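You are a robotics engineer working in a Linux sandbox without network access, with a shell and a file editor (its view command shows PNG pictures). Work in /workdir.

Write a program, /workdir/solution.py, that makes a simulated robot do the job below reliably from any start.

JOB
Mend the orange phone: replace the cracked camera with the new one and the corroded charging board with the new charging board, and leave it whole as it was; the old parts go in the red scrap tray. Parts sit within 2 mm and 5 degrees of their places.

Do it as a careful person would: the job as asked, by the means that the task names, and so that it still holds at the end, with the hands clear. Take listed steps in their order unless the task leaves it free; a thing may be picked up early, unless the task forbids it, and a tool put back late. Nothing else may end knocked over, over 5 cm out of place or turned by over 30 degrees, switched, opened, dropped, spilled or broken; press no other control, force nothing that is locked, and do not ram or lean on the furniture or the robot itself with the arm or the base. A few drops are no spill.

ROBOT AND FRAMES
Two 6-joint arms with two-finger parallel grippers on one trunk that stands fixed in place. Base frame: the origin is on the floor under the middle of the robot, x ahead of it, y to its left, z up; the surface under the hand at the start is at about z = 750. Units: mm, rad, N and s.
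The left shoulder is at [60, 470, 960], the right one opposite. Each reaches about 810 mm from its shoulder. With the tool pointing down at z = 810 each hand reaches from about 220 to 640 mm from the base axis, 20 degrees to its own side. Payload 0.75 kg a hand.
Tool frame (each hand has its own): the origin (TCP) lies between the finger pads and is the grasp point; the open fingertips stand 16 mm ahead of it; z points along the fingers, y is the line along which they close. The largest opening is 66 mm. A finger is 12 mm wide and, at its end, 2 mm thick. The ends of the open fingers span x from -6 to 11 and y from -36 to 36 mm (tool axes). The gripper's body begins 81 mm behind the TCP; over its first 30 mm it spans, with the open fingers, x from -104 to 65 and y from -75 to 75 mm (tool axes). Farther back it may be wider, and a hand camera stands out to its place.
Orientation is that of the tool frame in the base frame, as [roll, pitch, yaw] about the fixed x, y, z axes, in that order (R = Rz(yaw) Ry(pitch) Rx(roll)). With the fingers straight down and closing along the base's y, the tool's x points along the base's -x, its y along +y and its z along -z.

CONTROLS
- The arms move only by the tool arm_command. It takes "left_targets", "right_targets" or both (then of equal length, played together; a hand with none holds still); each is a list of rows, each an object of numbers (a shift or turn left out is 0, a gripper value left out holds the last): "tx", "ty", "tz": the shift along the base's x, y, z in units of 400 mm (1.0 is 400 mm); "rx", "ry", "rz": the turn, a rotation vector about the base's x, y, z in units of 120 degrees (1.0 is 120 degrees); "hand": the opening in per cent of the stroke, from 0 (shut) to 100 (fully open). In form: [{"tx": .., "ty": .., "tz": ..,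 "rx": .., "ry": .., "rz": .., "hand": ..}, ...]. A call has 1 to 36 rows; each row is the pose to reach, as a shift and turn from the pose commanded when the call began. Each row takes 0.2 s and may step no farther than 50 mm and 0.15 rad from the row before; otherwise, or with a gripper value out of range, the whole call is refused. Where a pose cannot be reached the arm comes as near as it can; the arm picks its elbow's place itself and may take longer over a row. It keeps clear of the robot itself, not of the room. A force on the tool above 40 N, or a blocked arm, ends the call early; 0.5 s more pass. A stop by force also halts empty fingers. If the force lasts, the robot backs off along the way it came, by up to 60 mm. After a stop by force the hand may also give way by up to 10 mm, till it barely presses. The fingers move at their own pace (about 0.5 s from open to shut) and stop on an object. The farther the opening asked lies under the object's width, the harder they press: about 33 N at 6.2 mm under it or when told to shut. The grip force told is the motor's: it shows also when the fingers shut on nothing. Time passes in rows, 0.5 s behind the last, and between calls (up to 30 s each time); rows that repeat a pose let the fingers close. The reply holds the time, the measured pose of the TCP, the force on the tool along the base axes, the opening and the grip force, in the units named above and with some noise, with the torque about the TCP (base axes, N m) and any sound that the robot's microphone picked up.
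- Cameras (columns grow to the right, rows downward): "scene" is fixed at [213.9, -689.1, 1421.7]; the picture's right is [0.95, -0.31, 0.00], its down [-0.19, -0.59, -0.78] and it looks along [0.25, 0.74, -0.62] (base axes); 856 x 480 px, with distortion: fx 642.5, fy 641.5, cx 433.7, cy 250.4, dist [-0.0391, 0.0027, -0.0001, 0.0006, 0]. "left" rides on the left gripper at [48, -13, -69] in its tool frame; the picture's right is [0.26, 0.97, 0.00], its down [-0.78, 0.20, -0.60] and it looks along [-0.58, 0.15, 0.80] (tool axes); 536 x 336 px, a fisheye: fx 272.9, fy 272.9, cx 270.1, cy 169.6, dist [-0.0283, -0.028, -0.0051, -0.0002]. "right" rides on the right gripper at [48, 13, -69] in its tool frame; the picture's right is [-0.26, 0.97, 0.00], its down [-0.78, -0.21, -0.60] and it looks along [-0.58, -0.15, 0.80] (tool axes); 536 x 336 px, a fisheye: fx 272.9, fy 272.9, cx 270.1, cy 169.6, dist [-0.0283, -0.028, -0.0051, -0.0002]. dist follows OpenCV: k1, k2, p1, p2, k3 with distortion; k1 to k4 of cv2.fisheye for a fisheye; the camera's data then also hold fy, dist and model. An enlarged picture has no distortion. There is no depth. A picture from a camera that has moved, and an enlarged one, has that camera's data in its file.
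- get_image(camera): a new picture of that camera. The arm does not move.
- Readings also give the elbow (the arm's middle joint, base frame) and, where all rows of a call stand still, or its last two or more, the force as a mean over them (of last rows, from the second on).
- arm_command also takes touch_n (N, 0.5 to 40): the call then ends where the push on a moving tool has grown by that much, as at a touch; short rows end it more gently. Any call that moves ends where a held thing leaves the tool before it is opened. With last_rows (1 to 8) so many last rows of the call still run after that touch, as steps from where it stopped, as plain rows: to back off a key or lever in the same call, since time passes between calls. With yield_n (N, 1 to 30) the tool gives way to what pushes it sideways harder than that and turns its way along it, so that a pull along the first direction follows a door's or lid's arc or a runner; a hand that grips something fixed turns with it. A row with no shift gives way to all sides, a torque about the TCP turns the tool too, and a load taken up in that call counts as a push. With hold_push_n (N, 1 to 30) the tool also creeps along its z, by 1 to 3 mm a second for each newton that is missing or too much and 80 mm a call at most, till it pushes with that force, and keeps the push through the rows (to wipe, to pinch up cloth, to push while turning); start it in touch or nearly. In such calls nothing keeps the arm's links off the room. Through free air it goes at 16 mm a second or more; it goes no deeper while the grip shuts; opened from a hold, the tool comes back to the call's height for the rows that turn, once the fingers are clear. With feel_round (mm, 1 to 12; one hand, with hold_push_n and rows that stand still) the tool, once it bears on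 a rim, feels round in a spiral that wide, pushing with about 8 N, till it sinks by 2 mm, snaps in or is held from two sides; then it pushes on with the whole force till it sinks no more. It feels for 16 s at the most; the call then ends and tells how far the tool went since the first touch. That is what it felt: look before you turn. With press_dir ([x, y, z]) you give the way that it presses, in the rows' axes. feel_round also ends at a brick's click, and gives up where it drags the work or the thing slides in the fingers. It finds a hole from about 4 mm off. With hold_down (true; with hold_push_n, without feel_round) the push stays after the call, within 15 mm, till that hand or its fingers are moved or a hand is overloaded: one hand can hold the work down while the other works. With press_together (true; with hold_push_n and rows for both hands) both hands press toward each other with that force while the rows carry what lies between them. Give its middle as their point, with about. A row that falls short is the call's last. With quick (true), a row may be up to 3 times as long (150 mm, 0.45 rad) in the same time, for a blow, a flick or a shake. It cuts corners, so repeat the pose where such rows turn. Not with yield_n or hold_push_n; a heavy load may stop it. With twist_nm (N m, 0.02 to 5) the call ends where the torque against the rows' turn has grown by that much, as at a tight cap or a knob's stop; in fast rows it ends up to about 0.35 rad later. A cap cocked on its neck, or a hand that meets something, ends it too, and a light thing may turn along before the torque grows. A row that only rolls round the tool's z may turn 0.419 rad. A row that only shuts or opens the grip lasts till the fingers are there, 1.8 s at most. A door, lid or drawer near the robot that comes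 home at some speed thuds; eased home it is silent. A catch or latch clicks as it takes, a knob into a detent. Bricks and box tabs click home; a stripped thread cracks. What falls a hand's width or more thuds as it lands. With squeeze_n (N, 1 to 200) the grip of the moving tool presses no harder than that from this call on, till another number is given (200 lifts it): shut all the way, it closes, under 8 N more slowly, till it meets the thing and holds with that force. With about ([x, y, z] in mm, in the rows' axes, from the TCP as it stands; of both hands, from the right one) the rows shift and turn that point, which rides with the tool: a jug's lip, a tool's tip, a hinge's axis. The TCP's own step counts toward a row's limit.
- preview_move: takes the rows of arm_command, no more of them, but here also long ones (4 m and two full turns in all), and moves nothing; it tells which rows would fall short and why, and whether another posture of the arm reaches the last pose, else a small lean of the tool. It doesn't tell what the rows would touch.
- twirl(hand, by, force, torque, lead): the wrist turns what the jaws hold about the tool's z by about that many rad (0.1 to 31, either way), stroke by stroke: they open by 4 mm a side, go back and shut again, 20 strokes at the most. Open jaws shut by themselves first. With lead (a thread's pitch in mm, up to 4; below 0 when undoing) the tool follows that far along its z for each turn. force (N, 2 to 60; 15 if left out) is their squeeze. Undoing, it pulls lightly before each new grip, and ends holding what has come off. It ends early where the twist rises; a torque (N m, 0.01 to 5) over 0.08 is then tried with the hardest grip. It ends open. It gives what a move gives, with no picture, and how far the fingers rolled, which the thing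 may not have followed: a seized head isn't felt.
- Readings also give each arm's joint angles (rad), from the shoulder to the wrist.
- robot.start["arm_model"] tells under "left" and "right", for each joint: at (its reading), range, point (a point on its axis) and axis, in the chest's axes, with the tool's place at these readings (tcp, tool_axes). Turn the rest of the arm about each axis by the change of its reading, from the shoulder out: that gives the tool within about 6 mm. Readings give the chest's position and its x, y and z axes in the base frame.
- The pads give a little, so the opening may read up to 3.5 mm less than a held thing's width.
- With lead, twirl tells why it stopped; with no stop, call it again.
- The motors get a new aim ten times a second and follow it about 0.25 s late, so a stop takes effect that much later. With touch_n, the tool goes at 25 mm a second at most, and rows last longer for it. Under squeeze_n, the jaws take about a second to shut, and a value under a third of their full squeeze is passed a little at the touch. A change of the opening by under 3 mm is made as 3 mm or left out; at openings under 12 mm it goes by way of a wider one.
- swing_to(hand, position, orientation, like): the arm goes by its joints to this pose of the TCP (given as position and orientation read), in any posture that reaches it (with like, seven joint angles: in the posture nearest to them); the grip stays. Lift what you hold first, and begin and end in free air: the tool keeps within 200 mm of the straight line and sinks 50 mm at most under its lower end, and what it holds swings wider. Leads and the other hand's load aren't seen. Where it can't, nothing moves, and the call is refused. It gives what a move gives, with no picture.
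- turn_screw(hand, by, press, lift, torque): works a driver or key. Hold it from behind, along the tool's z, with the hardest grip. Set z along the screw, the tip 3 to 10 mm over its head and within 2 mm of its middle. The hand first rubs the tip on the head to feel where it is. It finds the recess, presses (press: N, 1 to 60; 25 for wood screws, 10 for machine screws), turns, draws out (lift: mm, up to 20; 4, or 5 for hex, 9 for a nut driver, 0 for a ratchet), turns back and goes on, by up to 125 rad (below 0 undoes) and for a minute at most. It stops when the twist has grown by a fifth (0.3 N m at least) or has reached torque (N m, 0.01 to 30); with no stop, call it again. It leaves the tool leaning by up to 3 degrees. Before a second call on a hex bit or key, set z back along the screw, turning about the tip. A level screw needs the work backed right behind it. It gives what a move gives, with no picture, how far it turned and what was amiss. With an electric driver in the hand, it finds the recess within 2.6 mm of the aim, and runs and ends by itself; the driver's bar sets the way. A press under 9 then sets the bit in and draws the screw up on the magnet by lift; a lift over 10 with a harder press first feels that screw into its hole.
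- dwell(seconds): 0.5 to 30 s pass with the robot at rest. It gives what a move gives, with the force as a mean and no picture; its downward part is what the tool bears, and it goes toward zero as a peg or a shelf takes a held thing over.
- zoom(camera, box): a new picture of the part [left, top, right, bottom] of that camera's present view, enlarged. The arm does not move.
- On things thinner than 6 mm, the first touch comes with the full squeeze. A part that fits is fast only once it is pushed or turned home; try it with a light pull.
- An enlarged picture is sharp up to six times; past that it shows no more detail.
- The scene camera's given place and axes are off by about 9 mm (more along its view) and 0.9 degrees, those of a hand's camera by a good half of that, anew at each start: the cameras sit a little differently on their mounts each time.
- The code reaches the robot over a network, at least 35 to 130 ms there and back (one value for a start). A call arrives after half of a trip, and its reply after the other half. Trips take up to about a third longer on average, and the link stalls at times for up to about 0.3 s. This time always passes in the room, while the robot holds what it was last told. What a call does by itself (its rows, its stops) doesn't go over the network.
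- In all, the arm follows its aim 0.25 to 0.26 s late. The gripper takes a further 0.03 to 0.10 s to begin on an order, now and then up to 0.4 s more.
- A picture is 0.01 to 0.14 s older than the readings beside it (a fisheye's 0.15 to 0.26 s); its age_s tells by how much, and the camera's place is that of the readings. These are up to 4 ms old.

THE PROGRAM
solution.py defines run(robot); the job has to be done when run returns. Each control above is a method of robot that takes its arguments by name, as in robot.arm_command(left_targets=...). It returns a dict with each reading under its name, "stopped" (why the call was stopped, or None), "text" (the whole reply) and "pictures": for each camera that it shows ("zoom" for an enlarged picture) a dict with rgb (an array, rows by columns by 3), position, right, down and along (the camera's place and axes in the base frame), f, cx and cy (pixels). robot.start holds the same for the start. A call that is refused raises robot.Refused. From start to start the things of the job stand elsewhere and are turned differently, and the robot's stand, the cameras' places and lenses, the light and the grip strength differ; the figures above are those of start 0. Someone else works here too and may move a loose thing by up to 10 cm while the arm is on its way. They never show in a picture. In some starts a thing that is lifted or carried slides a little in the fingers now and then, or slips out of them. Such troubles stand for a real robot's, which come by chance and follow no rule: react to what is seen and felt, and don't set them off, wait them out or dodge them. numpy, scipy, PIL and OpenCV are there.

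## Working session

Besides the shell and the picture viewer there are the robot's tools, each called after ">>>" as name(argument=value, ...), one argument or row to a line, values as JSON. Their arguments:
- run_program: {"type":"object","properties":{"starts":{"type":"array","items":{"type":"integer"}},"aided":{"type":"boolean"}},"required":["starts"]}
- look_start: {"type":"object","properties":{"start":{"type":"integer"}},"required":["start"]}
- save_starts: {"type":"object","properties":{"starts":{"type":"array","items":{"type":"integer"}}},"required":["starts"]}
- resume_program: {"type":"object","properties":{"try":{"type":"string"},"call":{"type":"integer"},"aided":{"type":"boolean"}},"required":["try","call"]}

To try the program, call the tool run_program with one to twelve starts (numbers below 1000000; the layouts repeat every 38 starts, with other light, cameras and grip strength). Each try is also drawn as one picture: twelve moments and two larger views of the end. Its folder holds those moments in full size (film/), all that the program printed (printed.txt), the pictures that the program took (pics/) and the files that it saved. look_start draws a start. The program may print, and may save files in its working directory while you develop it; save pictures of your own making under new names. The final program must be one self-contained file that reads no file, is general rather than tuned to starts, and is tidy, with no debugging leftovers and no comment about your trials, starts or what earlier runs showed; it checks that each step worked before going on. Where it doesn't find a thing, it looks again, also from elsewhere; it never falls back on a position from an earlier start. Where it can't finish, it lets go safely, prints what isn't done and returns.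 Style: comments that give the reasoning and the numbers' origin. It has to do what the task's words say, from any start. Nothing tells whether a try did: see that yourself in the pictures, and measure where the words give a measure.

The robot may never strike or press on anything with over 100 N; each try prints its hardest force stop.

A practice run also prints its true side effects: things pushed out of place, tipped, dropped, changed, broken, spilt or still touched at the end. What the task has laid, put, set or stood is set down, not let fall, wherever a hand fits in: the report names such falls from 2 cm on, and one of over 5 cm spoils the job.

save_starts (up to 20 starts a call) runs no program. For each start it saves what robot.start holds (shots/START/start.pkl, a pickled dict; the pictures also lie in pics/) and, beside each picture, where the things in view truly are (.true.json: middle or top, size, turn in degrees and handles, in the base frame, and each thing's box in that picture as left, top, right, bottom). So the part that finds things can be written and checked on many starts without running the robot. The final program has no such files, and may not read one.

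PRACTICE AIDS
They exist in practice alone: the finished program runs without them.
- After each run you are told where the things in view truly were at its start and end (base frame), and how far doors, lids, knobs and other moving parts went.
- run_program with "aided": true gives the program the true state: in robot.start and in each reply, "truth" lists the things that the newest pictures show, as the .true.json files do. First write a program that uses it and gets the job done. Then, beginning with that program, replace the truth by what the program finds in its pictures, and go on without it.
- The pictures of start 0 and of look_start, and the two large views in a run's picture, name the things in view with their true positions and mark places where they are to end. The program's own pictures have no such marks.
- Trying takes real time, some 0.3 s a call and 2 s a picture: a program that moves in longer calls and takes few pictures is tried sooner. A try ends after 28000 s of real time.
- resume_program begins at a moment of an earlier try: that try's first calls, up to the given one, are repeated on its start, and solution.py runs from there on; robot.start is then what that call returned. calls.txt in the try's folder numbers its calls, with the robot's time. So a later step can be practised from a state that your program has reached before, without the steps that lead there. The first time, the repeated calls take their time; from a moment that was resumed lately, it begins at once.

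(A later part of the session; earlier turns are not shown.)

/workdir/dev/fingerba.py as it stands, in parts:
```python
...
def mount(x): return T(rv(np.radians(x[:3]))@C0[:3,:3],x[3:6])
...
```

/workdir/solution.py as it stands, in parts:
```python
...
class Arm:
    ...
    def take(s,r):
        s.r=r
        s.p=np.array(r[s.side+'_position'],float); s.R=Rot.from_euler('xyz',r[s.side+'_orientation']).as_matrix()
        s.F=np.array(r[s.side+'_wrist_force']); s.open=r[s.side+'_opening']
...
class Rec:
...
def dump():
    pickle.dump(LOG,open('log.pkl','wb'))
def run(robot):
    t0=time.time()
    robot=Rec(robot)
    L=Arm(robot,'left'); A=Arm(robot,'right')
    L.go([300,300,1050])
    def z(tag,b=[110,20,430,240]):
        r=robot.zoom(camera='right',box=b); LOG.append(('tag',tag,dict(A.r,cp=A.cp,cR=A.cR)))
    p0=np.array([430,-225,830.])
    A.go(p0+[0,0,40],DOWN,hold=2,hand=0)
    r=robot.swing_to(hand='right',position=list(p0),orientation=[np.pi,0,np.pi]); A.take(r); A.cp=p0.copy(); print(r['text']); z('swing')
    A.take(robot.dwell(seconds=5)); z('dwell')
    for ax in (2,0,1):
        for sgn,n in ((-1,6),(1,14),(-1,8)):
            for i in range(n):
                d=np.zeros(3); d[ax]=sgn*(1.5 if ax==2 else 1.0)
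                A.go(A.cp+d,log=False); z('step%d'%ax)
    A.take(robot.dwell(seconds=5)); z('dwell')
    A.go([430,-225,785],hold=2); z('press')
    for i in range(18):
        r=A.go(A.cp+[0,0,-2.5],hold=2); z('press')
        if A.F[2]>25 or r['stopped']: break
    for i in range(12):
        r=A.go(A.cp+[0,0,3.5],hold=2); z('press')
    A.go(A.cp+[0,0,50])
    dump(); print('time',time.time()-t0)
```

```bash
mkdir -p /workdir/src; cd /workdir; cat > src/a_head.py <<'E'
"""Mend the orange phone."""
import cv2
import numpy as np
from scipy.optimize import least_squares
from scipy.spatial.transform import Rotation


class Trouble(Exception):
    """A step did not work and could not be put right."""


# ---------------------------------------------------------------- poses

inv = np.linalg.inv
norm = np.linalg.norm
DEG = np.pi / 180
DOWN = np.diag([-1.0, 1.0, -1.0])  # tool axes with the fingers straight down


def rot(vector):
    return cv2.Rodrigues(np.array(vector, float))[0]


def rotvec(matrix):
    return Rotation.from_matrix(matrix[:3, :3]).as_rotvec()


def pose(place=(0, 0, 0), axes=np.eye(3)):
    matrix = np.eye(4)
    matrix[:3, :3], matrix[:3, 3] = axes, place
    return matrix


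def flat(x, y, z, yaw=0.0):
    return pose((x, y, z), rot((0, 0, yaw)))


def small(six):
    """The pose for a shift and a rotation vector."""
    return pose(six[:3], rot(six[3:]))


def six(matrix):
    return np.r_[matrix[:3, 3], rotvec(matrix)]


def gap(goal, now):
    """Shift and turn from one pose to another, in the axes that both are given in."""
    return np.r_[goal[:3, 3] - now[:3, 3], rotvec(goal[:3, :3] @ now[:3, :3].T)]


def shifted(start, by):
    """The pose moved by a shift (and a turn about its own origin)."""
    by = np.r_[by, 0, 0, 0][:6]
    return pose(start[:3, 3] + by[:3], rot(by[3:]) @ start[:3, :3])


def carry(matrix, points):
    return np.asarray(points, float) @ matrix[:3, :3].T + matrix[:3, 3]


def yaw_of(matrix):
    return np.arctan2(matrix[1, 0], matrix[0, 0])


def tilt_of(matrix):
    return np.arccos(np.clip(matrix[2, 2], -1, 1))


def unit(vectors):
    return vectors / np.maximum(norm(vectors, axis=-1, keepdims=True), 1e-9)


def spread(mm, degrees):
    """Standard deviations of a pose: one or three values each for shift and turn."""
    return np.r_[np.broadcast_to(mm, 3), np.broadcast_to(degrees, 3) * DEG].astype(float)


def note(*what):  #DEV
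    pass  #DEV
E
cat > src/c_vision.py <<'E'


# ---------------------------------------------------------------- vision

def tone(rgb):
    """Colours on a scale on which an edge is about as strong in shade as in light."""
    return np.log(np.asarray(rgb, np.float32) + 25)


class View:
    """An enlarged picture (a pinhole view) and, once it is known, the camera's pose."""

    def __init__(self, picture):
        self.rgb = np.ascontiguousarray(picture["rgb"])
        self.f = picture["f"]
        self.centre = np.array([picture["cx"], picture["cy"]])
        axes = np.c_[picture["right"], picture["down"], picture["along"]]
        self.pose = pose(picture["position"], Rotation.from_matrix(axes).as_matrix())
        self.soft = cv2.GaussianBlur(self.rgb.astype(np.float32), (0, 0), 0.8)

    def pixels(self, points):
        """Project points that are given in the camera's frame."""
        return self.centre + self.f * points[..., :2] / np.maximum(points[..., 2:], 1e-3)

    def rays(self, pixels):
        return np.concatenate([(pixels - self.centre) / self.f, np.ones_like(pixels[..., :1])], -1)

    def inside(self, pixels, margin):
        return ((pixels > margin) & (pixels < np.array(self.rgb.shape[1::-1]) - 1 - margin)).all(-1)

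    def sample(self, pixels):
        pixels = pixels.astype(np.float32)
        return cv2.remap(self.soft, pixels[..., 0], pixels[..., 1], cv2.INTER_CUBIC,
                         borderMode=cv2.BORDER_REPLICATE)

    def on_plane(self, pixels, z):
        """Where the rays through these pixels meet the level plane at z."""
        rays = self.rays(pixels) @ self.pose[:3, :3].T
        return self.pose[:3, 3] + rays * (z - self.pose[2, 3]) / np.minimum(rays[..., 2:], -1e-3)

    def from_above(self, middle, half, z, step):
        """The picture laid out on the plane at z: colours, points and where it is valid."""
        x, y = np.meshgrid(*(m + np.arange(-h, h + step / 2, step) for m, h in zip(middle, half)))
        points = np.stack([x, y, np.full_like(x, z)], -1)
        pixels = self.pixels(carry(inv(self.pose), points))
        return self.sample(pixels), points, self.inside(pixels, 1)


class Edges:
    """Points on edges, with each edge's direction and the step in tone across it.

    The step is the tone to the right of the direction, as the camera sees it, less the tone to
    its left. Zero stands for a step of any kind, NaN for a thin light line.
    """

    def __init__(self, points=(), along=(), step=()):
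        self.points, self.along, self.step = (np.reshape(a, (-1, 3)) for a in (points, along, step))

    @classmethod
    def line(cls, start, end, step, pitch, trim=0.4):
        start, end = np.array(start, float), np.array(end, float)
        length = norm(end - start)
        count = max(1, int(round((length - 2 * trim) / pitch)))
        trim = min(trim, length / 2)
        places = trim + (np.arange(count) + 0.5) / count * (length - 2 * trim)
        along = unit(end - start)
        return cls(start + places[:, None] * along, np.tile(along, (count, 1)), np.tile(step, (count, 1)))

    @classmethod
    def join(cls, many):
        many = [cls()] + list(many)
        return cls(*(np.vstack([getattr(e, name) for e in many]) for name in ("points", "along", "step")))

    def moved(self, matrix):
        return Edges(carry(matrix, self.points), self.along @ matrix[:3, :3].T, self.step)

    def only(self, chosen):
        return Edges(self.points[chosen], self.along[chosen], self.step[chosen])

    def __len__(self):
        return len(self.points)


PROFILE_STEP = 0.5  # px between the samples of a profile across an edge


def edge_profiles(view, to_camera, edges, reach):
    """Look across each edge in the picture.

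    Returns how well each offset up to reach (px) matches the edge, from 0 to 1, how the edge
    would move across itself with a small change of pose, and the raw response for exact peaks.
    """
    points = carry(to_camera, edges.points)
    pixels = view.pixels(points)
    along = unit(view.pixels(points + 0.01 * edges.along @ to_camera[:3, :3].T) - pixels)
    across = np.c_[-along[:, 1], along[:, 0]]
    offsets = np.arange(-reach - 2, reach + 2.1, PROFILE_STEP)
    line = pixels[:, None] + offsets[None, :, None] * across[:, None]
    colour = sum(view.sample(line + k * along[:, None]) for k in (-1.5, 0, 1.5)) / 3
    # The edge lies where the colour itself changes fastest; brightness only scales that.
    slope = (colour[:, 5:-3] - colour[:, 3:-5]) / (colour.mean(2, keepdims=True)[:, 4:-4] + 25)
    change = tone(colour[:, 8:]) - tone(colour[:, :-8])
    wanted = unit(np.nan_to_num(edges.step))[:, None]
    known = wanted.any(2)
    agrees = np.where(known, (unit(change) * wanted).sum(2), 0.8)
    response = norm(colour[:, 5:-3] - colour[:, 3:-5], axis=2) * (agrees > 0.2)
    strength = norm(slope, axis=2) * np.clip(agrees, 0, 1) ** 2
    strength = strength ** 2 / (strength ** 2 + 0.06 ** 2)  # grain gives steps of about 0.02
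    thin = np.isnan(edges.step[:, 0])
    grey = tone(colour[thin, :, :2].mean(2))
    response[thin] = 2 * grey[:, 4:-4] - grey[:, 8:] - grey[:, :-8]
    flanks = np.clip(grey[:, 4:-4] - np.maximum(grey[:, 8:], grey[:, :-8]), 0, None)
    strength[thin] = flanks ** 2 / (flanks ** 2 + 0.015 ** 2)  # the grid is only 10 % lighter
    strength *= view.inside(line[:, 4:-4], 2)
    slide = np.c_[across, -(across * points[:, :2]).sum(1) / points[:, 2]] * view.f / points[:, 2:]
    return strength, response, slide, pixels


def fit_edges(sightings, sigma, start=np.eye(4), search=True):
    """Find the pose X that lays model edges on the pictures.

    Each sighting is (view, A, edges), where A @ X takes the edges into that camera's frame.
    X is expected within sigma of no change at all. Returns X, the share of the edge points
    that were found and the standard deviations of X.
    """
    sightings = [s for s in sightings if len(s[2])]
    if not sightings:
        return start, 0.0, sigma
    found = start.copy()

    def look(reach):
        parts = []
        for view, ahead, edges in sightings:
            strength, response, slide, pixels = edge_profiles(view, ahead @ found, edges, reach)
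            slide = slide @ ahead[:3, :3]
            jacobian = np.c_[slide, np.cross(carry(found, edges.points), slide)]
            parts.append((strength, response, jacobian, np.isnan(edges.step[:, 0]), pixels))
        strength, response, jacobian, thin, pixels = map(np.concatenate, zip(*parts))
        peak = np.zeros(response.shape, bool)
        peak[:, 1:-1] = (response[:, 1:-1] > response[:, :-2]) & (response[:, 1:-1] >= response[:, 2:])
        return strength * peak, response, jacobian, thin, pixels

    wander = np.percentile(norm(look(1)[2] * sigma, axis=1), 80)  # px
    if search and wander > 1.5:
        reach = int(min(60, 3 * wander + 3))
        strength, _, jacobian, _, _ = look(reach)
        found = small(best_shift(strength, jacobian, sigma, wander)) @ found
    for width in (3, 2, 1.5, 1, 1, 0.8):
        reach = int(2 * width + 2)
        strength, response, jacobian, thin, pixels = look(reach)
        offsets = np.arange(strength.shape[1]) * PROFILE_STEP - reach
        best = np.clip((strength / (1 + (offsets / (1.5 * width)) ** 2)).argmax(1), 1, len(offsets) - 2)
        rows = np.arange(len(best))
        before, top, after = (response[rows, best + k] for k in (-1, 0, 1))
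        miss = offsets[best] + PROFILE_STEP * np.clip(
            0.5 * (after - before) / np.maximum(2 * top - before - after, 1e-6), -1, 1)
        step = np.zeros(6)
        for _ in range(4):
            left = miss - jacobian @ step
            # Neighbouring points share their errors, so each counts as if it were good to 1 px;
            # the grid is printed to 0.15 mm only and counts less still.
            weight = strength[rows, best] / (1 + (left / width) ** 2) ** 2 * np.where(thin, 0.3, 1)
            normal = jacobian.T @ (jacobian * weight[:, None]) + np.diag(sigma ** -2.0)
            step = np.linalg.solve(normal, jacobian.T @ (weight * miss) - six(found) / sigma ** 2)
        found = small(step) @ found
    hit = (strength[rows, best] > 0.3) & (abs(left) < 1.2)
    note("fit", sightings, pixels, hit, left)  #DEV
    return found, hit.mean(), np.sqrt(np.diag(inv(normal)))


def best_shift(strength, jacobian, sigma, wander):
    """The small change of pose that most edge points vote for, sought from coarse to fine."""
    chance = np.random.default_rng(0)
    keep = chance.permutation(len(strength))[:400]
    strength, jacobian = strength[keep].astype(np.float32), jacobian[keep]
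    middle = strength.shape[1] // 2
    rows = np.arange(len(strength))
    tries = np.vstack([np.zeros(6), chance.normal(size=(3000, 6)) * sigma * 1.3])
    blur = max(wander / 3, 1.5)
    while True:
        radius = int(2 * blur / PROFILE_STEP)
        padded = np.pad(strength, ((0, 0), (radius, radius)))
        votes = np.max([padded[:, k:k + strength.shape[1]] / (1 + ((k - radius) * PROFILE_STEP / blur) ** 2)
                        for k in range(2 * radius + 1)], 0)
        votes -= votes.mean(1, keepdims=True)  # a point among many edges tells little
        shape = np.linalg.cholesky(inv(jacobian.T @ jacobian / len(rows) / blur ** 2 * 8 + np.diag(sigma ** -2.0)))
        for _ in range(3):
            places = np.clip(np.rint(tries @ jacobian.T / PROFILE_STEP).astype(int) + middle, 0, 2 * middle)
            score = votes[rows, places].mean(1) - 0.004 * ((tries / sigma) ** 2).sum(1)
            best = tries[np.argsort(-score)[:40]]
            tries = np.vstack([best, np.repeat(best, 25, 0) + chance.normal(size=(1000, 6)) @ shape.T])
        if blur <= 1.5:
            return best[0]
        blur = max(blur / 2, 1.5)


def is_mat(rgb):
    red, green, blue = np.moveaxis(rgb + 4.0, -1, 0)
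    return (blue > 1.18 * red) & (green > 1.12 * red) & (green > 0.62 * blue) & (blue > 50)


def grid_points(view):
    """Points on the mat's light lines: pixels, the direction across the line, and weights."""
    mat = cv2.erode(is_mat(view.soft).astype(np.uint8), np.ones((7, 7), np.uint8)) > 0
    if mat.sum() < 5000:
        return None
    grey = cv2.GaussianBlur(tone(view.rgb[..., :2].mean(2)), (0, 0), 1.3)
    gx, gy = (cv2.Sobel(grey, cv2.CV_32F, *order) / 8 for order in ((1, 0), (0, 1)))
    xx, yy, xy = (cv2.Sobel(grey, cv2.CV_32F, *order) / 4 for order in ((2, 0), (0, 2), (1, 1)))
    ridge = np.maximum(np.hypot((xx - yy) / 2, xy) - (xx + yy) / 2, 0) * mat
    angle = np.arctan2(*(cv2.GaussianBlur(-a * ridge, (0, 0), 3) for a in (2 * xy, xx - yy))) / 2
    nx, ny = np.cos(angle), np.sin(angle)
    bend = -(xx * nx * nx + 2 * xy * nx * ny + yy * ny * ny)
    offset = (gx * nx + gy * ny) / np.maximum(bend, 1e-9)
    grain = 1.48 * np.median(abs(bend[mat]))
    on = mat & (bend > 2.5 * grain) & (abs(offset) < 0.55)
    across = np.c_[nx[on], ny[on]]
    return np.argwhere(on)[:, ::-1] + offset[on, None] * across, across, np.minimum(bend[on] / grain, 8) / 8


def pose_over_grid(view, guess):
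    """The camera's pose over the mat, up to whole squares, from a guess within some 15 degrees.

    The lines' directions give the camera's axes, their spacing its height, their phase its place.
    """
    lines = grid_points(view)
    if lines is None or len(lines[0]) < 500:
        return None
    pixels, across, weight = lines
    rays = view.rays(pixels)
    planes = unit(np.cross(rays, np.c_[-across[:, 1], across[:, 0], 0 * weight]))
    axes, rows = guess[:3, :3], np.arange(len(rays))
    for width in (0.3, 0.2, 0.15, 0.1, 0.07, 0.05, 0.04, 0.03, 0.03, 0.02, 0.02):
        normals = planes @ axes.T
        runs = (abs(normals[:, 1]) < abs(normals[:, 0])).astype(int)  # 0: along x, 1: along y
        miss = normals[rows, runs]
        jacobian = np.cross(normals, np.eye(3)[runs])
        trust = weight / (1 + (miss / width) ** 2) ** 2
        axes = rot(-np.linalg.solve(jacobian.T @ (jacobian * trust[:, None]) + 1e-3 * np.eye(3),
                                    jacobian.T @ (trust * miss))) @ axes
    rays = rays @ axes.T
    trust = trust * (rays[:, 2] < -0.45)
    place = (rays[:, :2] / -np.minimum(rays[:, 2:], -0.1))[rows, 1 - runs]
    heights = guess[2, 3] * np.exp(np.arange(-0.25, 0.25, 0.002))
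    waves = trust * np.exp(2j * np.pi * heights[:, None] * place / GRID)
    sums = np.stack([waves[:, runs == k].sum(1) for k in (1, 0)], 1)
    best = abs(sums).sum(1).argmax()
    if abs(sums[best]).sum() < 0.5 * trust.sum():
        return None
    return pose([*(-np.angle(sums[best]) / (2 * np.pi) * GRID), heights[best]], axes)
E
cat > src/d_arm.py <<'E'


# ---------------------------------------------------------------- arm

JOINTS = [0, 1, 3, 4, 5, 6]  # of the seven readings; the third is no joint
STIFFNESS = np.array([50, 300, 260, 12, 42, 14]) * 1e3  # N mm / rad, from presses on the mat
# A joint moves only while its aim lies outside this band (rad) round it, measured by small steps.
BAND = np.array([6, 12, 10, 20, 4, 8]) * 1e-3
SCATTER = np.array([0.7, 1.0, 1.2, 2.0, 1.2, 2.0]) * 1e-3  # rad by which a step misses (stick-slip)
ELBOW_LEAST = 0.5  # rad; the elbow is straight at 0.2, and near that it answers poorly
TABLE = 750.0


class Arm:
    """One arm: its kinematics, what its pictures have taught about them, and exact moves.

    Poses are in the station's frame. The readings are some degrees off, which is modelled by
    offsets of the joints, the base and the hand; what is left at the last look is added as it is.
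    """

    def __init__(self, robot, side):
        self.robot, self.side = robot, side
        model, chest = robot.start["arm_model"][side], np.array(robot.start["chest position"])
        self.zero = np.array(model["at"])[JOINTS]
        self.limits = np.array(model["range"])[JOINTS] + [0.05, -0.05]
        self.limits[2, 0] = ELBOW_LEAST
        self.points = np.array(model["point"])[JOINTS] + chest
        self.axes = unit(np.array(model["axis"])[JOINTS])
        self.home = pose(model["tcp"] + chest, Rotation.from_matrix(np.transpose(model["tool_axes"])).as_matrix())
        self.read(robot.start)
        self.aim = self.q.copy()
        self.low, self.high = -BAND - [0, 0.018, 0.008, 0, 0, 0], BAND - [0, 0.018, 0.008, 0, 0, 0]  # it sags
        self.base = flat(0, 0, -TABLE)  # the base frame in the station's frame
        self.errors = np.zeros(18)
        self.rest = np.zeros(6)
        self.looks = []
        camera = View(robot.start["pictures"][side]).pose
        self.mount = inv(self.reading) @ camera
        self.heard = []

    # -- kinematics

    def forward(self, q):
        """The tool's pose in the base frame by the readings q, and its Jacobian."""
        motion, points, axes = np.eye(4), [], []
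        for point, axis, angle in zip(self.points, self.axes, q - self.zero):
            points.append(carry(motion, point))
            axes.append(motion[:3, :3] @ axis)
            turn = rot(axis * angle)
            motion = motion @ pose(point - turn @ point, turn)
        tool = motion @ self.home
        return tool, np.vstack([np.cross(axes, tool[:3, 3] - np.array(points)).T, np.transpose(axes)])

    def modelled(self, q, errors):
        tool, jacobian = self.forward(q + errors[:6])
        base = small(errors[6:12]) @ self.base
        return base @ tool @ small(errors[12:]), np.kron(np.eye(2), base[:3, :3]) @ jacobian

    def truly(self, q):
        tool, jacobian = self.modelled(q, self.errors)
        return shifted(tool, self.rest), jacobian

    @property
    def tool(self):
        return self.truly(self.q)[0]

    def solve(self, goal, q=None, model=None):
        """The readings at which the tool is at goal; None if the arm does not reach it."""
        q = np.array(self.q if q is None else q)
        if model is None:
            model, q[2] = self.truly, max(q[2], ELBOW_LEAST)
        scale = np.array([1, 1, 1, 200, 200, 200])
        for _ in range(40):
            tool, jacobian = model(q)
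            miss, jacobian = gap(goal, tool) * scale, jacobian * scale[:, None]
            if norm(miss) < 0.01:
                return q
            step = np.linalg.solve(jacobian.T @ jacobian + np.eye(6), jacobian.T @ miss)
            q += step * min(1, 0.2 / abs(step).max())
        return None

    def reaches(self, goal):
        q = self.solve(goal)
        return q is not None and bool(((q > self.limits[:, 0]) & (q < self.limits[:, 1])).all())

    def learn(self, tool):
        """Take in that the tool is now seen to be at this pose."""
        fresh = all(abs(q - self.q).max() > 0.06 for q, _ in self.looks)
        if fresh:
            self.looks = self.looks[-24:] + [(self.q.copy(), tool)]
            expected = np.r_[np.array([2, 1, 1, 5, 3, 5]) * DEG, spread((15, 15, 5), (0.3, 0.3, 2)), spread(3, 1)]

            def misses(scaled):
                return np.concatenate([gap(seen, self.modelled(q, scaled * expected)[0]) / spread(0.5, 0.15)
                                       for q, seen in self.looks] + [scaled])
            self.errors = least_squares(misses, self.errors / expected, max_nfev=4).x * expected
        self.rest = gap(tool, self.modelled(self.q, self.errors)[0])

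    # -- calls

    def read(self, reply):
        side = self.side
        axes = Rotation.from_euler("xyz", reply[side + "_orientation"]).as_matrix()
        self.reading = pose(reply[side + "_position"], axes)
        # The pose is told ten times as finely as the angles, so they are worked back from it.
        rough = np.array(reply[side + "_joint angles"])[JOINTS]
        q = self.solve(self.reading, rough, self.forward)
        self.q = rough if q is None else q
        self.force = np.array(reply[side + "_wrist_force"])
        self.opening = reply[side + "_opening"]
        self.grip = reply[side + "_finger_force"]

    def swing(self, goal):
        """Go to a pose of the base frame by the joints, after which the aim is known exactly."""
        angles = Rotation.from_matrix(goal[:3, :3]).as_euler("xyz")
        self.read(self.robot.swing_to(hand=self.side, position=goal[:3, 3].tolist(), orientation=angles.tolist()))
        self.aim = self.solve(goal, self.q, self.forward)

    def send(self, aims, opening=None, **options):
        """Play one row for each of these aims (joint angles). False if the call was cut short."""
        for first in range(0, len(aims), 36):
            start, rows = self.forward(self.aim)[0], []
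            for aim in aims[first:first + 36]:
                change = gap(self.forward(aim)[0], start) / spread(400, 120)
                rows.append(dict(zip(("tx", "ty", "tz", "rx", "ry", "rz"), change.tolist())))
                if opening is not None:
                    rows[-1]["hand"] = float(np.clip(100 * opening / STROKE, 0, 100))
            reply = self.robot.arm_command(**{self.side + "_targets": rows}, **options)
            self.read(reply)
            self.aim = aim.copy()
            self.heard.append(reply["text"])
            if reply["stopped"] or "out of reach" in reply["text"]:
                note("stopped", reply["stopped"], reply["text"])  #DEV
                self.aim = self.q + (self.low + self.high) / 2
                return False
        return True

    def fingers(self, opening, **options):
        self.send([self.aim] * 3, opening, **options)

    # -- exact moves

    def follow(self, path, opening=None, hold=2):
        """Go along these readings, with each joint's aim leading it by its friction band."""
        before, aims = self.q.copy(), []
        way = np.zeros(6)
        for last, q in zip([before] + path, path):
            way = np.where(abs(q - last) > 1e-4, np.sign(q - last), way)
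            lead = np.where(way > 0, self.high, np.where(way < 0, self.low, (self.low + self.high) / 2))
            if not aims and len(path) > 1:
                aims.append(last + lead)  # take up the slack first, so that the path is straight
            aims.append(q + lead)
        # Ending in the middle of the bands leaves no joint about to slip.
        if not self.send(aims + [aims[-1]] * hold + [path[-1] + (self.low + self.high) / 2], opening):
            return False
        lag = path[-1] - self.q
        travel = abs(path[-1] - before)
        change = lag * np.where(travel > 0.004, 0.8, 0.5) * (way != 0)
        far = np.clip(travel / 0.1, 0, 1)  # a new posture shifts both edges of the band
        self.high = self.high + change * np.where(way > 0, 1, far)
        self.low = self.low + change * np.where(way < 0, 1, far)
        excess = (self.high - self.low) - np.clip(self.high - self.low, 0.5 * BAND, 5 * BAND)
        self.high, self.low = self.high - excess * (way < 0), self.low + excess * (way > 0)
        note("follow", way * travel, lag, self.low, self.high)  #DEV
        return True

    def move(self, *goals, pace=25.0, opening=None):
        """Go along straight lines through these poses, pace mm a row."""
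        path, now, q = [], self.tool, self.q
        for goal in goals:
            change = gap(goal, now)
            count = int(np.ceil(max(norm(change[:3]) / pace, norm(change[3:]) / 0.08, 1)))
            for k in range(1, count + 1):
                q = self.solve(shifted(now, change * k / count), q)
                if q is None or q[2] < ELBOW_LEAST - 0.15:
                    raise Trouble("a place is out of the arm's reach")
                path.append(q)
            now = goal
        return self.follow(path, opening)

    def settle(self, goal, within, tries=8):
        """Nudge the joints till the tool is within these bounds (mm, rad) of the goal.

        Every joint that is moved misses a little, so as few as will do are moved. The wrist's
        joints, with their short levers, do the finest work.
        """
        for attempt in range(tries + 1):
            tool, jacobian = self.truly(self.q)
            miss, jacobian = gap(goal, tool) / within, jacobian / within[:, None]
            if abs(miss).max() < 1 or attempt == tries:
                note("settle", attempt, miss * within)  #DEV
                return abs(miss).max() < 1
            options = []
            for pattern in range(1, 64):
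                chosen = [j for j in range(6) if pattern >> j & 1]
                step = np.zeros(6)
                step[chosen] = np.linalg.lstsq(jacobian[:, chosen], miss, rcond=None)[0]
                cost = norm(miss - jacobian @ step) ** 2 + norm((jacobian * SCATTER)[:, chosen]) ** 2
                options.append((cost, pattern, step))
            if not self.follow([self.q + min(options)[2]]):
                return False
E
cat > dev/harness.py <<'E'


# ---- development harness
import pickle, time, sys, traceback, io, base64, zlib
np.set_printoptions(precision=2, suppress=True, linewidth=200)
LOG = []; OUT = open('out.txt', 'w'); CALLS = [0]; T0 = time.time()
class Rec:
    def __init__(s, robot): s._r = robot; s.start = robot.start; s.Refused = robot.Refused; LOG.append(('start', {}, robot.start))
    def __getattr__(s, n):
        if n.startswith('__'): raise AttributeError(n)
        f = getattr(s._r, n)
        def g(**kw):
            r = f(**kw); CALLS[0] += 1
            k = dict(r)
            if k.get('pictures'):
                k['pictures'] = {c: dict(p, rgb=cv2.imencode('.png', p['rgb'])[1].tobytes()) for c, p in k['pictures'].items()}
                r['pictures'][list(r['pictures'])[0]]['call'] = CALLS[0]
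            LOG.append((n, kw, k))
            extra = [l for l in r.get('text', '').split('\n') if n not in ('zoom', 'get_image') and not l.startswith(('left_', 'right_', 'chest', 'clock', 'right joints', 'left joints'))]
            if extra or r.get('stopped'): say('   TEXT', r.get('stopped'), extra)
            return r
        return g
def say(*a): print('[%d]' % CALLS[0], *a, file=OUT, flush=True)
_View = View.__init__
def _vinit(s, picture): _View(s, picture); s.call = picture.get('call', 0)
View.__init__ = _vinit
def note(kind, *a):
    if kind == 'fit':
        LOG.append(('fit', [(v.call, len(e)) for v, _, e in a[0]], (a[1].astype(np.float32), a[2], a[3].astype(np.float32))))
    elif kind == 'follow': LOG.append(('follow', CALLS[0], a))
    elif kind == 'settle': LOG.append(('settle', CALLS[0], a)); say('      settle', a[0], a[1][:3], a[1][3:] / DEG)
    elif kind == 'view': LOG.append(('view', a[0].call, a[0].pose.copy(), *a[1:]))
    elif kind == 'stopped': say('   STOPPED', a[0])
    elif kind == 'checkpoint': checkpoint(*a)
    else: say(kind, *a)
class _P(pickle.Pickler):
    def persistent_id(s, o): return 'robot' if isinstance(o, Rec) else None
def checkpoint(job, name):
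    def plain(o):
        if isinstance(o, Rec): return ('@robot',)
        if isinstance(o, View): return None
        if type(o).__name__ in ('Arm', 'Hand', 'Job', 'Part'): return ('@obj', type(o).__name__, id(o), {k: plain(v) for k, v in vars(o).items()} if id(o) not in seen and not seen.add(id(o)) else None)
        if type(o).__name__ in ('Shape',): return ('@shape', o.name)
        if isinstance(o, dict): return {k: plain(v) for k, v in o.items()}
        if isinstance(o, list): return [plain(v) for v in o]
        return o
    seen = set()
    pickle.dump(plain(job), open('ck_%d.pkl' % CALLS[0], 'wb')); say('CHECKPOINT', name)
def restore(blob, robot):
    made = {}
    def build(o):
        if isinstance(o, tuple) and o and isinstance(o[0], str):
            if o[0] == '@robot': return robot
            if o[0] == '@shape': return SHAPES[o[1]]
            if o[0] == '@obj':
                if o[2] not in made: made[o[2]] = object.__new__(globals()[o[1]])
                if o[3] is not None: vars(made[o[2]]).update({k: build(v) for k, v in o[3].items()})
                return made[o[2]]
        if isinstance(o, dict): return {k: build(v) for k, v in o.items()}
        if isinstance(o, list): return [build(v) for v in o]
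        return o
    return build(pickle.loads(zlib.decompress(base64.b64decode(blob))))
def run(robot):
    robot = Rec(robot)
    try: experiment(robot)
    except Exception as e:
        say(traceback.format_exc()); print('EXC', repr(e))
    finally:
        pickle.dump([e for e in LOG], open('log.pkl', 'wb')); say('real time %.0f' % (time.time() - T0))
E
cat > dev/build.py <<'E'
"""build.py final | build.py EXPERIMENT.py [checkpoint.pkl]"""
import sys,glob,re,base64,zlib
src=''.join(open(f).read() for f in sorted(glob.glob('/workdir/src/*.py')))
if sys.argv[1]=='final':
    out='\n'.join(l for l in src.split('\n') if not l.endswith('#DEV')); out=re.sub(r'\n{4,}','\n\n\n',out)
else:
    out=src.replace('def run(robot):','def main(robot):')+open('/workdir/dev/harness.py').read()+open(sys.argv[1]).read()
    if len(sys.argv)>2:
        out+='\nSTATE=%r\nCALLS[0]=%s\n'%(base64.b64encode(zlib.compress(open(sys.argv[2],'rb').read())),re.search(r'ck_(\d+)',sys.argv[2]).group(1))
open('/workdir/solution.py','w').write(out); open('/workdir/dev/lib.py','w').write(src)
compile(out,'solution.py','exec')
E
cat > src/b_model.py <<'E'


# ---------------------------------------------------------------- what the things look like

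GRID = 25.0  # the mat's squares
STROKE = 66.0
TIP = 16.0  # the fingertips' place along the tool's z


def finger_edges(opening):
    """The fingers' outline as the hand camera sees it: tip, far side and back, by triangulation."""
    edges = []
    for side in (-1, 1):
        def point(x, y, z):
            return x, side * (opening / 2 + y), z
        lines = [(point(8.16, 0, TIP), point(-1.94, 0, TIP)),
                 (point(-1.94, 0, TIP), point(-14.73, 3.55, -20)),
                 (point(12.69, 15.1, -10), point(8.16, 1.28, TIP))]
        edges += [Edges.line(*line[::-side], (-1, -1, -1), pitch) for line, pitch in zip(lines, (0.4, 1.0, 1.0))]
    return Edges.join(edges)


def grid_edges(phase, middle, half):
    lines = []
    for k in (0, 1):
        first = phase[k] + GRID * np.ceil((middle[k] - half - phase[k]) / GRID)
        for place in np.arange(first, middle[k] + half, GRID):
            ends = np.array([[place, middle[1 - k] - half, 0], [place, middle[1 - k] + half, 0]])
            lines.append(Edges.line(*(ends[:, [1, 0, 2]] if k else ends), [np.nan] * 3, 4.0))
    return Edges.join(lines)
E
cat > src/e_hand.py <<'E'


# ---------------------------------------------------------------- looking with a hand

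# Boxes of the hand camera's picture; the fingertips are near column 268, row 105.
WIDE, MIDDLE, CLOSE = [70, 20, 470, 280], [120, 10, 420, 200], [180, 30, 360, 170]


class Hand(Arm):
    def view(self, box):
        view = View(self.robot.zoom(camera=self.side, box=box)["pictures"]["zoom"])
        view.pose = self.tool @ self.mount
        return view

    def calibrate(self):
        """Find where the camera sits on the hand from the outline of the fingers."""
        corner = pose(self.mount[:3, 3])
        ahead = inv(self.mount) @ corner
        sightings = []
        for opening in (40, STROKE):
            self.fingers(opening)
            for box in (WIDE, MIDDLE):
                sightings.append((self.view(box), ahead, finger_edges(self.opening).moved(inv(corner))))
        found, share, error = fit_edges(sightings, spread((6, 4, 5), 0.5))
        self.mount = inv(ahead @ found @ inv(corner))
        note("mount", self.mount[:3, 3], six(found)[3:] / DEG, share, error[:3], error[3:] / DEG)  #DEV
        return share > 0.6
E
cat > dev/x1.py <<'E'
def experiment(robot):
    L=Hand(robot,'left'); A=Hand(robot,'right')
    L.swing(pose((300,300,1050),DOWN))
    A.swing(pose((400,-220,900),DOWN))
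    A.calibrate()
    c=[t for t in robot.start['truth'] if t['name']=='phone back'][0]['centre']
    A.base=flat(-c[0],-c[1],-750); PH=np.array([-2.5,12.4])
    def look(box=WIDE,first=False):
        v=A.view(box)
        if first:
            p=pose_over_grid(v,v.pose); p[:2,3]+=PH; p[:2,3]+=np.round((v.pose[:2,3]-p[:2,3])/25)*25; v.pose=p
        tool=v.pose@inv(A.mount)
        e=grid_edges(PH,tool[:2,3],110); px=v.pixels(carry(inv(v.pose),e.points)); k=v.inside(px,5)
        k[k]=is_mat(v.sample(px[k][None])[0]); e=e.only(k).moved(inv(tool))
        X,share,err=fit_edges([(v,inv(A.mount),e)],spread(1.5,.5))
        tool=tool@inv(X); g=gap(tool,A.tool); say('look',tool[:3,3],'corr',g[:3],g[3:]/DEG,share,err[:3]); A.learn(tool); v.pose=tool@A.mount; note('view',v)
    look(first=True)
    for p in ((-40,-100,110),(-40,-50,100),(0,0,90),(0,0,70)):
        A.move(pose(p,DOWN)); look()
    rng=np.random.default_rng(0)
    for i in range(25):
        g=pose(np.array([0,0,70])+rng.normal(size=3)*[2,2,2]*(1 if i%2 else .4),DOWN)
        A.settle(g,spread((.25,.25,.35),(.6,.6,.4)))
        if i%3==0: look()
E
python3 dev/build.py dev/x1.py
```

```text
(no output)
```

>>> run_program(
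  starts=[0,1],
  aided=true,
)

```text
start 0: the program ran to its end; ended at 265 s after 207 calls; force stops 0; side effects: none; picture: runs/006_start0/film.png
truly, at the start (base frame, mm): phone chassis middle [450.0, -94.0, 782.0], turned -90.0 degrees; new camera middle [401.0, 51.0, 764.0], turned -90.0 degrees; new charging board middle [339.0, 51.0, 763.0], turned -90.0 degrees; phone back middle [450.0, -94.0, 786.0], turned -90.0 degrees; red scrap tray top [520.0, 51.0, 754.0], turned -90.0 degrees; scrap tray middle [520.0, 51.0, 760.0], turned -90.0 degrees; cleaning caddy middle [450.0, 247.0, 761.0], turned -90.0 degrees; battery cell middle [325.0, -355.0, 763.0], turned -90.0 degrees; battery cell middle [325.0, -389.0, 763.0], turned -90.0 degrees; battery cell middle [325.0, -423.0, 763.0], turned -90.0 degrees; leaflet middle [707.0, -112.0, 883.0], turned -86.0 degrees; contact plate middle [440.0, -400.0, 762.0], turned -90.0 degrees; battery cell middle [325.0, -457.0, 763.0], turned -90.0 degrees
truly, at the end (base frame, mm): phone chassis middle [450.0, -94.0, 782.0], turned -90.0 degrees; new camera middle [401.0, 51.0, 764.0], turned -90.0 degrees; new charging board middle [339.0, 51.0, 763.0], turned -90.0 degrees; mainboard cover middle [496.0, -94.0, 786.0], turned -90.0 degrees; phone back middle [450.0, -94.0, 786.0], turned -90.0 degrees; cracked camera middle [501.0, -77.0, 786.0], turned -90.0 degrees; red scrap tray top [520.0, 51.0, 754.0], turned -90.0 degrees; scrap tray middle [520.0, 51.0, 760.0], turned -90.0 degrees; leaflet middle [707.0, -112.0, 883.0], turned -86.0 degrees; battery cell middle [325.0, -355.0, 763.0], turned -90.0 degrees; contact plate middle [440.0, -400.0, 762.0], turned -90.0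 degrees; cell spacer middle [545.0, -400.0, 760.0], turned -90.0 degrees; cleaning caddy middle [450.0, 247.0, 761.0], turned -90.0 degrees; polishing cloth middle [437.0, 539.0, 769.0], its own corners [[398.0, 539.0, 751.0], [456.0, 463.0, 751.0], [380.0, 564.0, 776.0], [455.0, 659.0, 751.0]], 23% lying open

start 1: the program ran to its end; ended at 290 s after 220 calls; force stops 0; side effects: none; picture: runs/006_start1/film.png
truly, at the start (base frame, mm): phone chassis middle [500.0, -144.0, 782.0], turned -90.0 degrees; new camera middle [451.0, 1.0, 764.0], turned -90.0 degrees; new charging board middle [389.0, 1.0, 763.0], turned -90.0 degrees; phone back middle [500.0, -144.0, 786.0], turned -90.0 degrees; red scrap tray top [565.0, -16.0, 754.0], turned 78.0 degrees; cleaning caddy middle [500.0, 197.0, 761.0], turned -90.0 degrees; scrap tray middle [565.0, -16.0, 760.0], turned 78.0 degrees; battery cell middle [375.0, -405.0, 763.0], turned -90.0 degrees; battery cell middle [375.0, -439.0, 763.0], turned -90.0 degrees; battery cell middle [375.0, -473.0, 763.0], turned -90.0 degrees
truly, at the end (base frame, mm): phone chassis middle [500.0, -144.0, 782.0], turned -90.0 degrees; new camera middle [451.0, 1.0, 764.0], turned -90.0 degrees; new charging board middle [389.0, 1.0, 763.0], turned -90.0 degrees; mainboard cover middle [546.0, -144.0, 786.0], turned -90.0 degrees; phone back middle [500.0, -144.0, 786.0], turned -90.0 degrees; cracked camera middle [551.0, -127.0, 786.0], turned -90.0 degrees; red scrap tray top [565.0, -16.0, 754.0], turned 78.0 degrees; scrap tray middle [565.0, -16.0, 760.0], turned 78.0 degrees; battery cell middle [375.0, -405.0, 763.0], turned -90.0 degrees; contact plate middle [490.0, -450.0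, 762.0], turned -90.0 degrees; leaflet middle [829.0, -141.0, 883.0], turned -81.0 degrees; cell spacer middle [595.0, -450.0, 760.0], turned -90.0 degrees; cleaning caddy middle [500.0, 197.0, 761.0], turned -90.0 degrees; polishing cloth middle [487.0, 489.0, 769.0], its own corners [[447.0, 489.0, 751.0], [506.0, 413.0, 751.0], [430.0, 514.0, 776.0], [505.0, 609.0, 751.0]], 23% lying open
```

```bash
cd /workdir; cat runs/006_start0/out.txt; grep -c . runs/006_start1/out.txt; grep -E "mount|look|real" runs/006_start1/out.txt
```

```text
[8] mount [ 40.16  12.71 -70.72] [-0.33 -0.19  0.22] 0.9208333333333333 [0.14 0.19 0.11] [0.1  0.12 0.06]
[9] look [ -40.15 -117.76  143.92] corr [12.66  7.64 -1.68] [-4.81 -2.21  1.09] 0.6893203883495146 [0.9  0.86 0.49]
[11] look [ -47.78 -100.38  108.63] corr [-5.52 -1.   -0.17] [-0.26 -0.52 -0.36] 0.7730829420970265 [0.67 0.65 0.39]
[13] look [-42.82 -48.69 100.53] corr [-1.39  0.21  0.14] [ 0.6  -2.    0.03] 0.9650924024640657 [0.43 0.47 0.28]
[15] look [ 0.99 -1.67 90.01] corr [ 1.32 -2.48  2.03] [ 0.12 -0.47  0.08] 0.8781869688385269 [0.31 0.46 0.22]
[17] look [-0.69 -1.83 68.23] corr [ 0.68 -0.44  0.03] [ 0.2   0.03 -0.06] 0.9137931034482759 [0.22 0.37 0.18]
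[25]       settle 8 [-0.28  0.74 -0.55] [-0.05  0.19 -0.09]
[26] look [ 0.59 -1.13 71.03] corr [ 0.21 -0.29 -0.03] [-0.06 -0.07  0.11] 0.9149659863945578 [0.24 0.38 0.18]
[34]       settle 8 [-1.34 -0.74 -0.92] [-0.03  0.15 -0.08]
[42]       settle 8 [-1.25  1.31 -0.55] [ 0.34 -0.01  0.08]
[50]       settle 8 [-0.66 -0.36 -1.2 ] [-0.05  0.3   0.03]
[51] look [-2.37 -0.48 71.16] corr [-0.5   0.41 -0.12] [ 0.15  0.07 -0.11] 0.902027027027027 [0.24 0.38 0.19]
[59]       settle 8 [-1.63 -0.82 -0.87] [-0.13  0.74 -0.12]
[67]       settle 8 [-1.04 -0.6  -0.18] [ 0.1   0.65 -0.07]
[75]       settle 8 [-0.96 -0.95 -0.22] [-0.41  0.36  0.04]
[76] look [ 0.83  0.41 70.58] corr [-0.47 -1.38  0.47] [-0.3   0.15  0.1 ] 0.9052631578947369 [0.24 0.4  0.19]
[84]       settle 8 [ 0.3  -0.47 -0.42] [-0.21  0.17  0.01]
[92]       settle 8 [0.79 1.48 1.8 ] [ 0.44 -0.09 -0.13]
[98]       settle 6 [-0.04  0.12  0.29] [ 0.35 -0.31 -0.02]
[99] look [-1.84 -0.05 69.86] corr [-0.04  0.99 -0.29] [ 0.25  0.03 -0.03] 0.9090909090909091 [0.23 0.37 0.18]
[101]       settle 2 [-0.19  0.17 -0.34] [ 0.08 -0.07 -0.13]
[109]       settle 8 [1.35 2.42 0.76] [0.33 0.09 0.  ]
[111]       settle 2 [ 0.15 -0.05 -0.31] [-0.13 -0.11 -0.24]
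[112] look [ 0.36 -0.39 71.02] corr [ 1.03 -0.33  0.09] [-0.13 -0.29 -0.04] 0.9246575342465754 [0.23 0.39 0.18]
[120]       settle 8 [-0.48 -0.2  -2.17] [0.07 0.21 0.19]
[128]       settle 8 [ 0.65  0.51 -1.48] [ 0.55 -0.1   0.04]
[136]       settle 8 [ 0.11 -0.82  1.25] [-0.23  0.35  0.02]
[137] look [-1.    3.89 72.62] corr [-0.26  0.16 -0.06] [ 0.16  0.13 -0.02] 0.9063545150501672 [0.24 0.38 0.18]
[140]       settle 3 [ 0.   -0.23  0.01] [-0.14  0.27  0.  ]
[148]       settle 8 [-0.08  0.45  1.28] [ 0.63 -0.08 -0.05]
[156]       settle 8 [-0.93  1.08  0.44] [ 0.58  0.66 -0.08]
[157] look [ 0.3  -0.68 69.95] corr [0.4  0.08 0.05] [-0.08 -0.13  0.06] 0.9134948096885813 [0.23 0.39 0.18]
[165]       settle 8 [0.57 0.99 0.25] [0.58 0.1  0.12]
[173]       settle 8 [1.29 1.03 1.35] [ 0.24  0.01 -0.  ]
[181]       settle 8 [1.19 1.5  0.24] [0.15 0.43 0.03]
[182] look [-1.77 -0.34 68.79] corr [ 0.41  0.5  -0.46] [ 0.16 -0.2  -0.01] 0.9094076655052264 [0.23 0.38 0.18]
[190]       settle 8 [-0.21 -0.43  0.26] [ 0.08  0.47 -0.02]
[198]       settle 8 [-0.04 -0.17 -0.42] [ 0.39  0.06 -0.11]
[206]       settle 8 [-1.24  0.39 -0.53] [-0.26  0.85 -0.07]
[207] look [ 1.06 -1.77 72.33] corr [-0.98 -0.89  0.34] [-0.22  0.22  0.04] 0.8817567567567568 [0.25 0.41 0.18]
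[207] real time 174
41
[8] mount [ 55.02  13.17 -74.12] [-0.04  0.39 -0.77] 0.9875 [0.19 0.23 0.17] [0.1  0.15 0.08]
[9] look [-97.76 -71.31 143.9 ] corr [ 4.54  5.69 -0.9 ] [0.42 1.07 2.96] 0.8394366197183099 [0.83 0.72 0.37]
[11] look [ -42.69 -103.98  111.2 ] corr [-2.87 -2.49  0.97] [-0.22 -1.21  0.08] 0.8816568047337278 [0.54 0.56 0.28]
[13] look [-47.5  -46.15  99.43] corr [-5.25  0.68 -0.07] [ 0.76 -0.47 -0.16] 0.9380530973451328 [0.37 0.39 0.2 ]
[15] look [ 2.43  0.86 90.67] corr [ 1.84 -1.62  1.67] [-0.17 -0.36  0.22] 0.8537859007832899 [0.38 0.45 0.26]
[17] look [-2.79 -2.95 70.21] corr [-0.77  0.44 -0.22] [ 0.26 -0.   -0.11] 0.8578680203045685 [0.26 0.32 0.2 ]
[26] look [ 1.2  -0.19 69.78] corr [-0.35 -0.21 -0.42] [-0.06  0.03  0.01] 0.8712574850299402 [0.27 0.35 0.22]
[51] look [-2.37 -1.06 70.94] corr [0.32 0.03 0.65] [-0.02 -0.03  0.04] 0.8760806916426513 [0.28 0.34 0.21]
[76] look [ 1.11  1.36 69.63] corr [-0.15  0.24  0.15] [ 0.01  0.01 -0.06] 0.8477611940298507 [0.27 0.36 0.22]
[101] look [-1.31  0.19 71.13] corr [-0.02 -0.23  0.06] [ 0.06 -0.   -0.05] 0.8546511627906976 [0.28 0.35 0.22]
[126] look [ 0.47  0.15 71.08] corr [ 0.22 -0.03 -0.23] [-0.01 -0.03  0.04] 0.8601190476190477 [0.28 0.35 0.23]
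[151] look [ 0.07  3.41 73.64] corr [1.16 0.19 0.21] [ 0.11 -0.33  0.1 ] 0.8689458689458689 [0.29 0.35 0.22]
[176] look [-1.8   0.45 68.91] corr [-1.3  -0.33  0.12] [-0.16  0.34 -0.07] 0.8347826086956521 [0.27 0.35 0.21]
[201] look [ 0.81  1.67 73.45] corr [0.37 0.35 0.76] [ 0.08 -0.04 -0.01] 0.8629737609329446 [0.29 0.36 0.23]
[220] look [ 1.23 -0.94 69.46] corr [ 0.05 -0.06 -0.83] [ 0.03 -0.03  0.03] 0.8662613981762918 [0.27 0.36 0.21]
[220] real time 190
```

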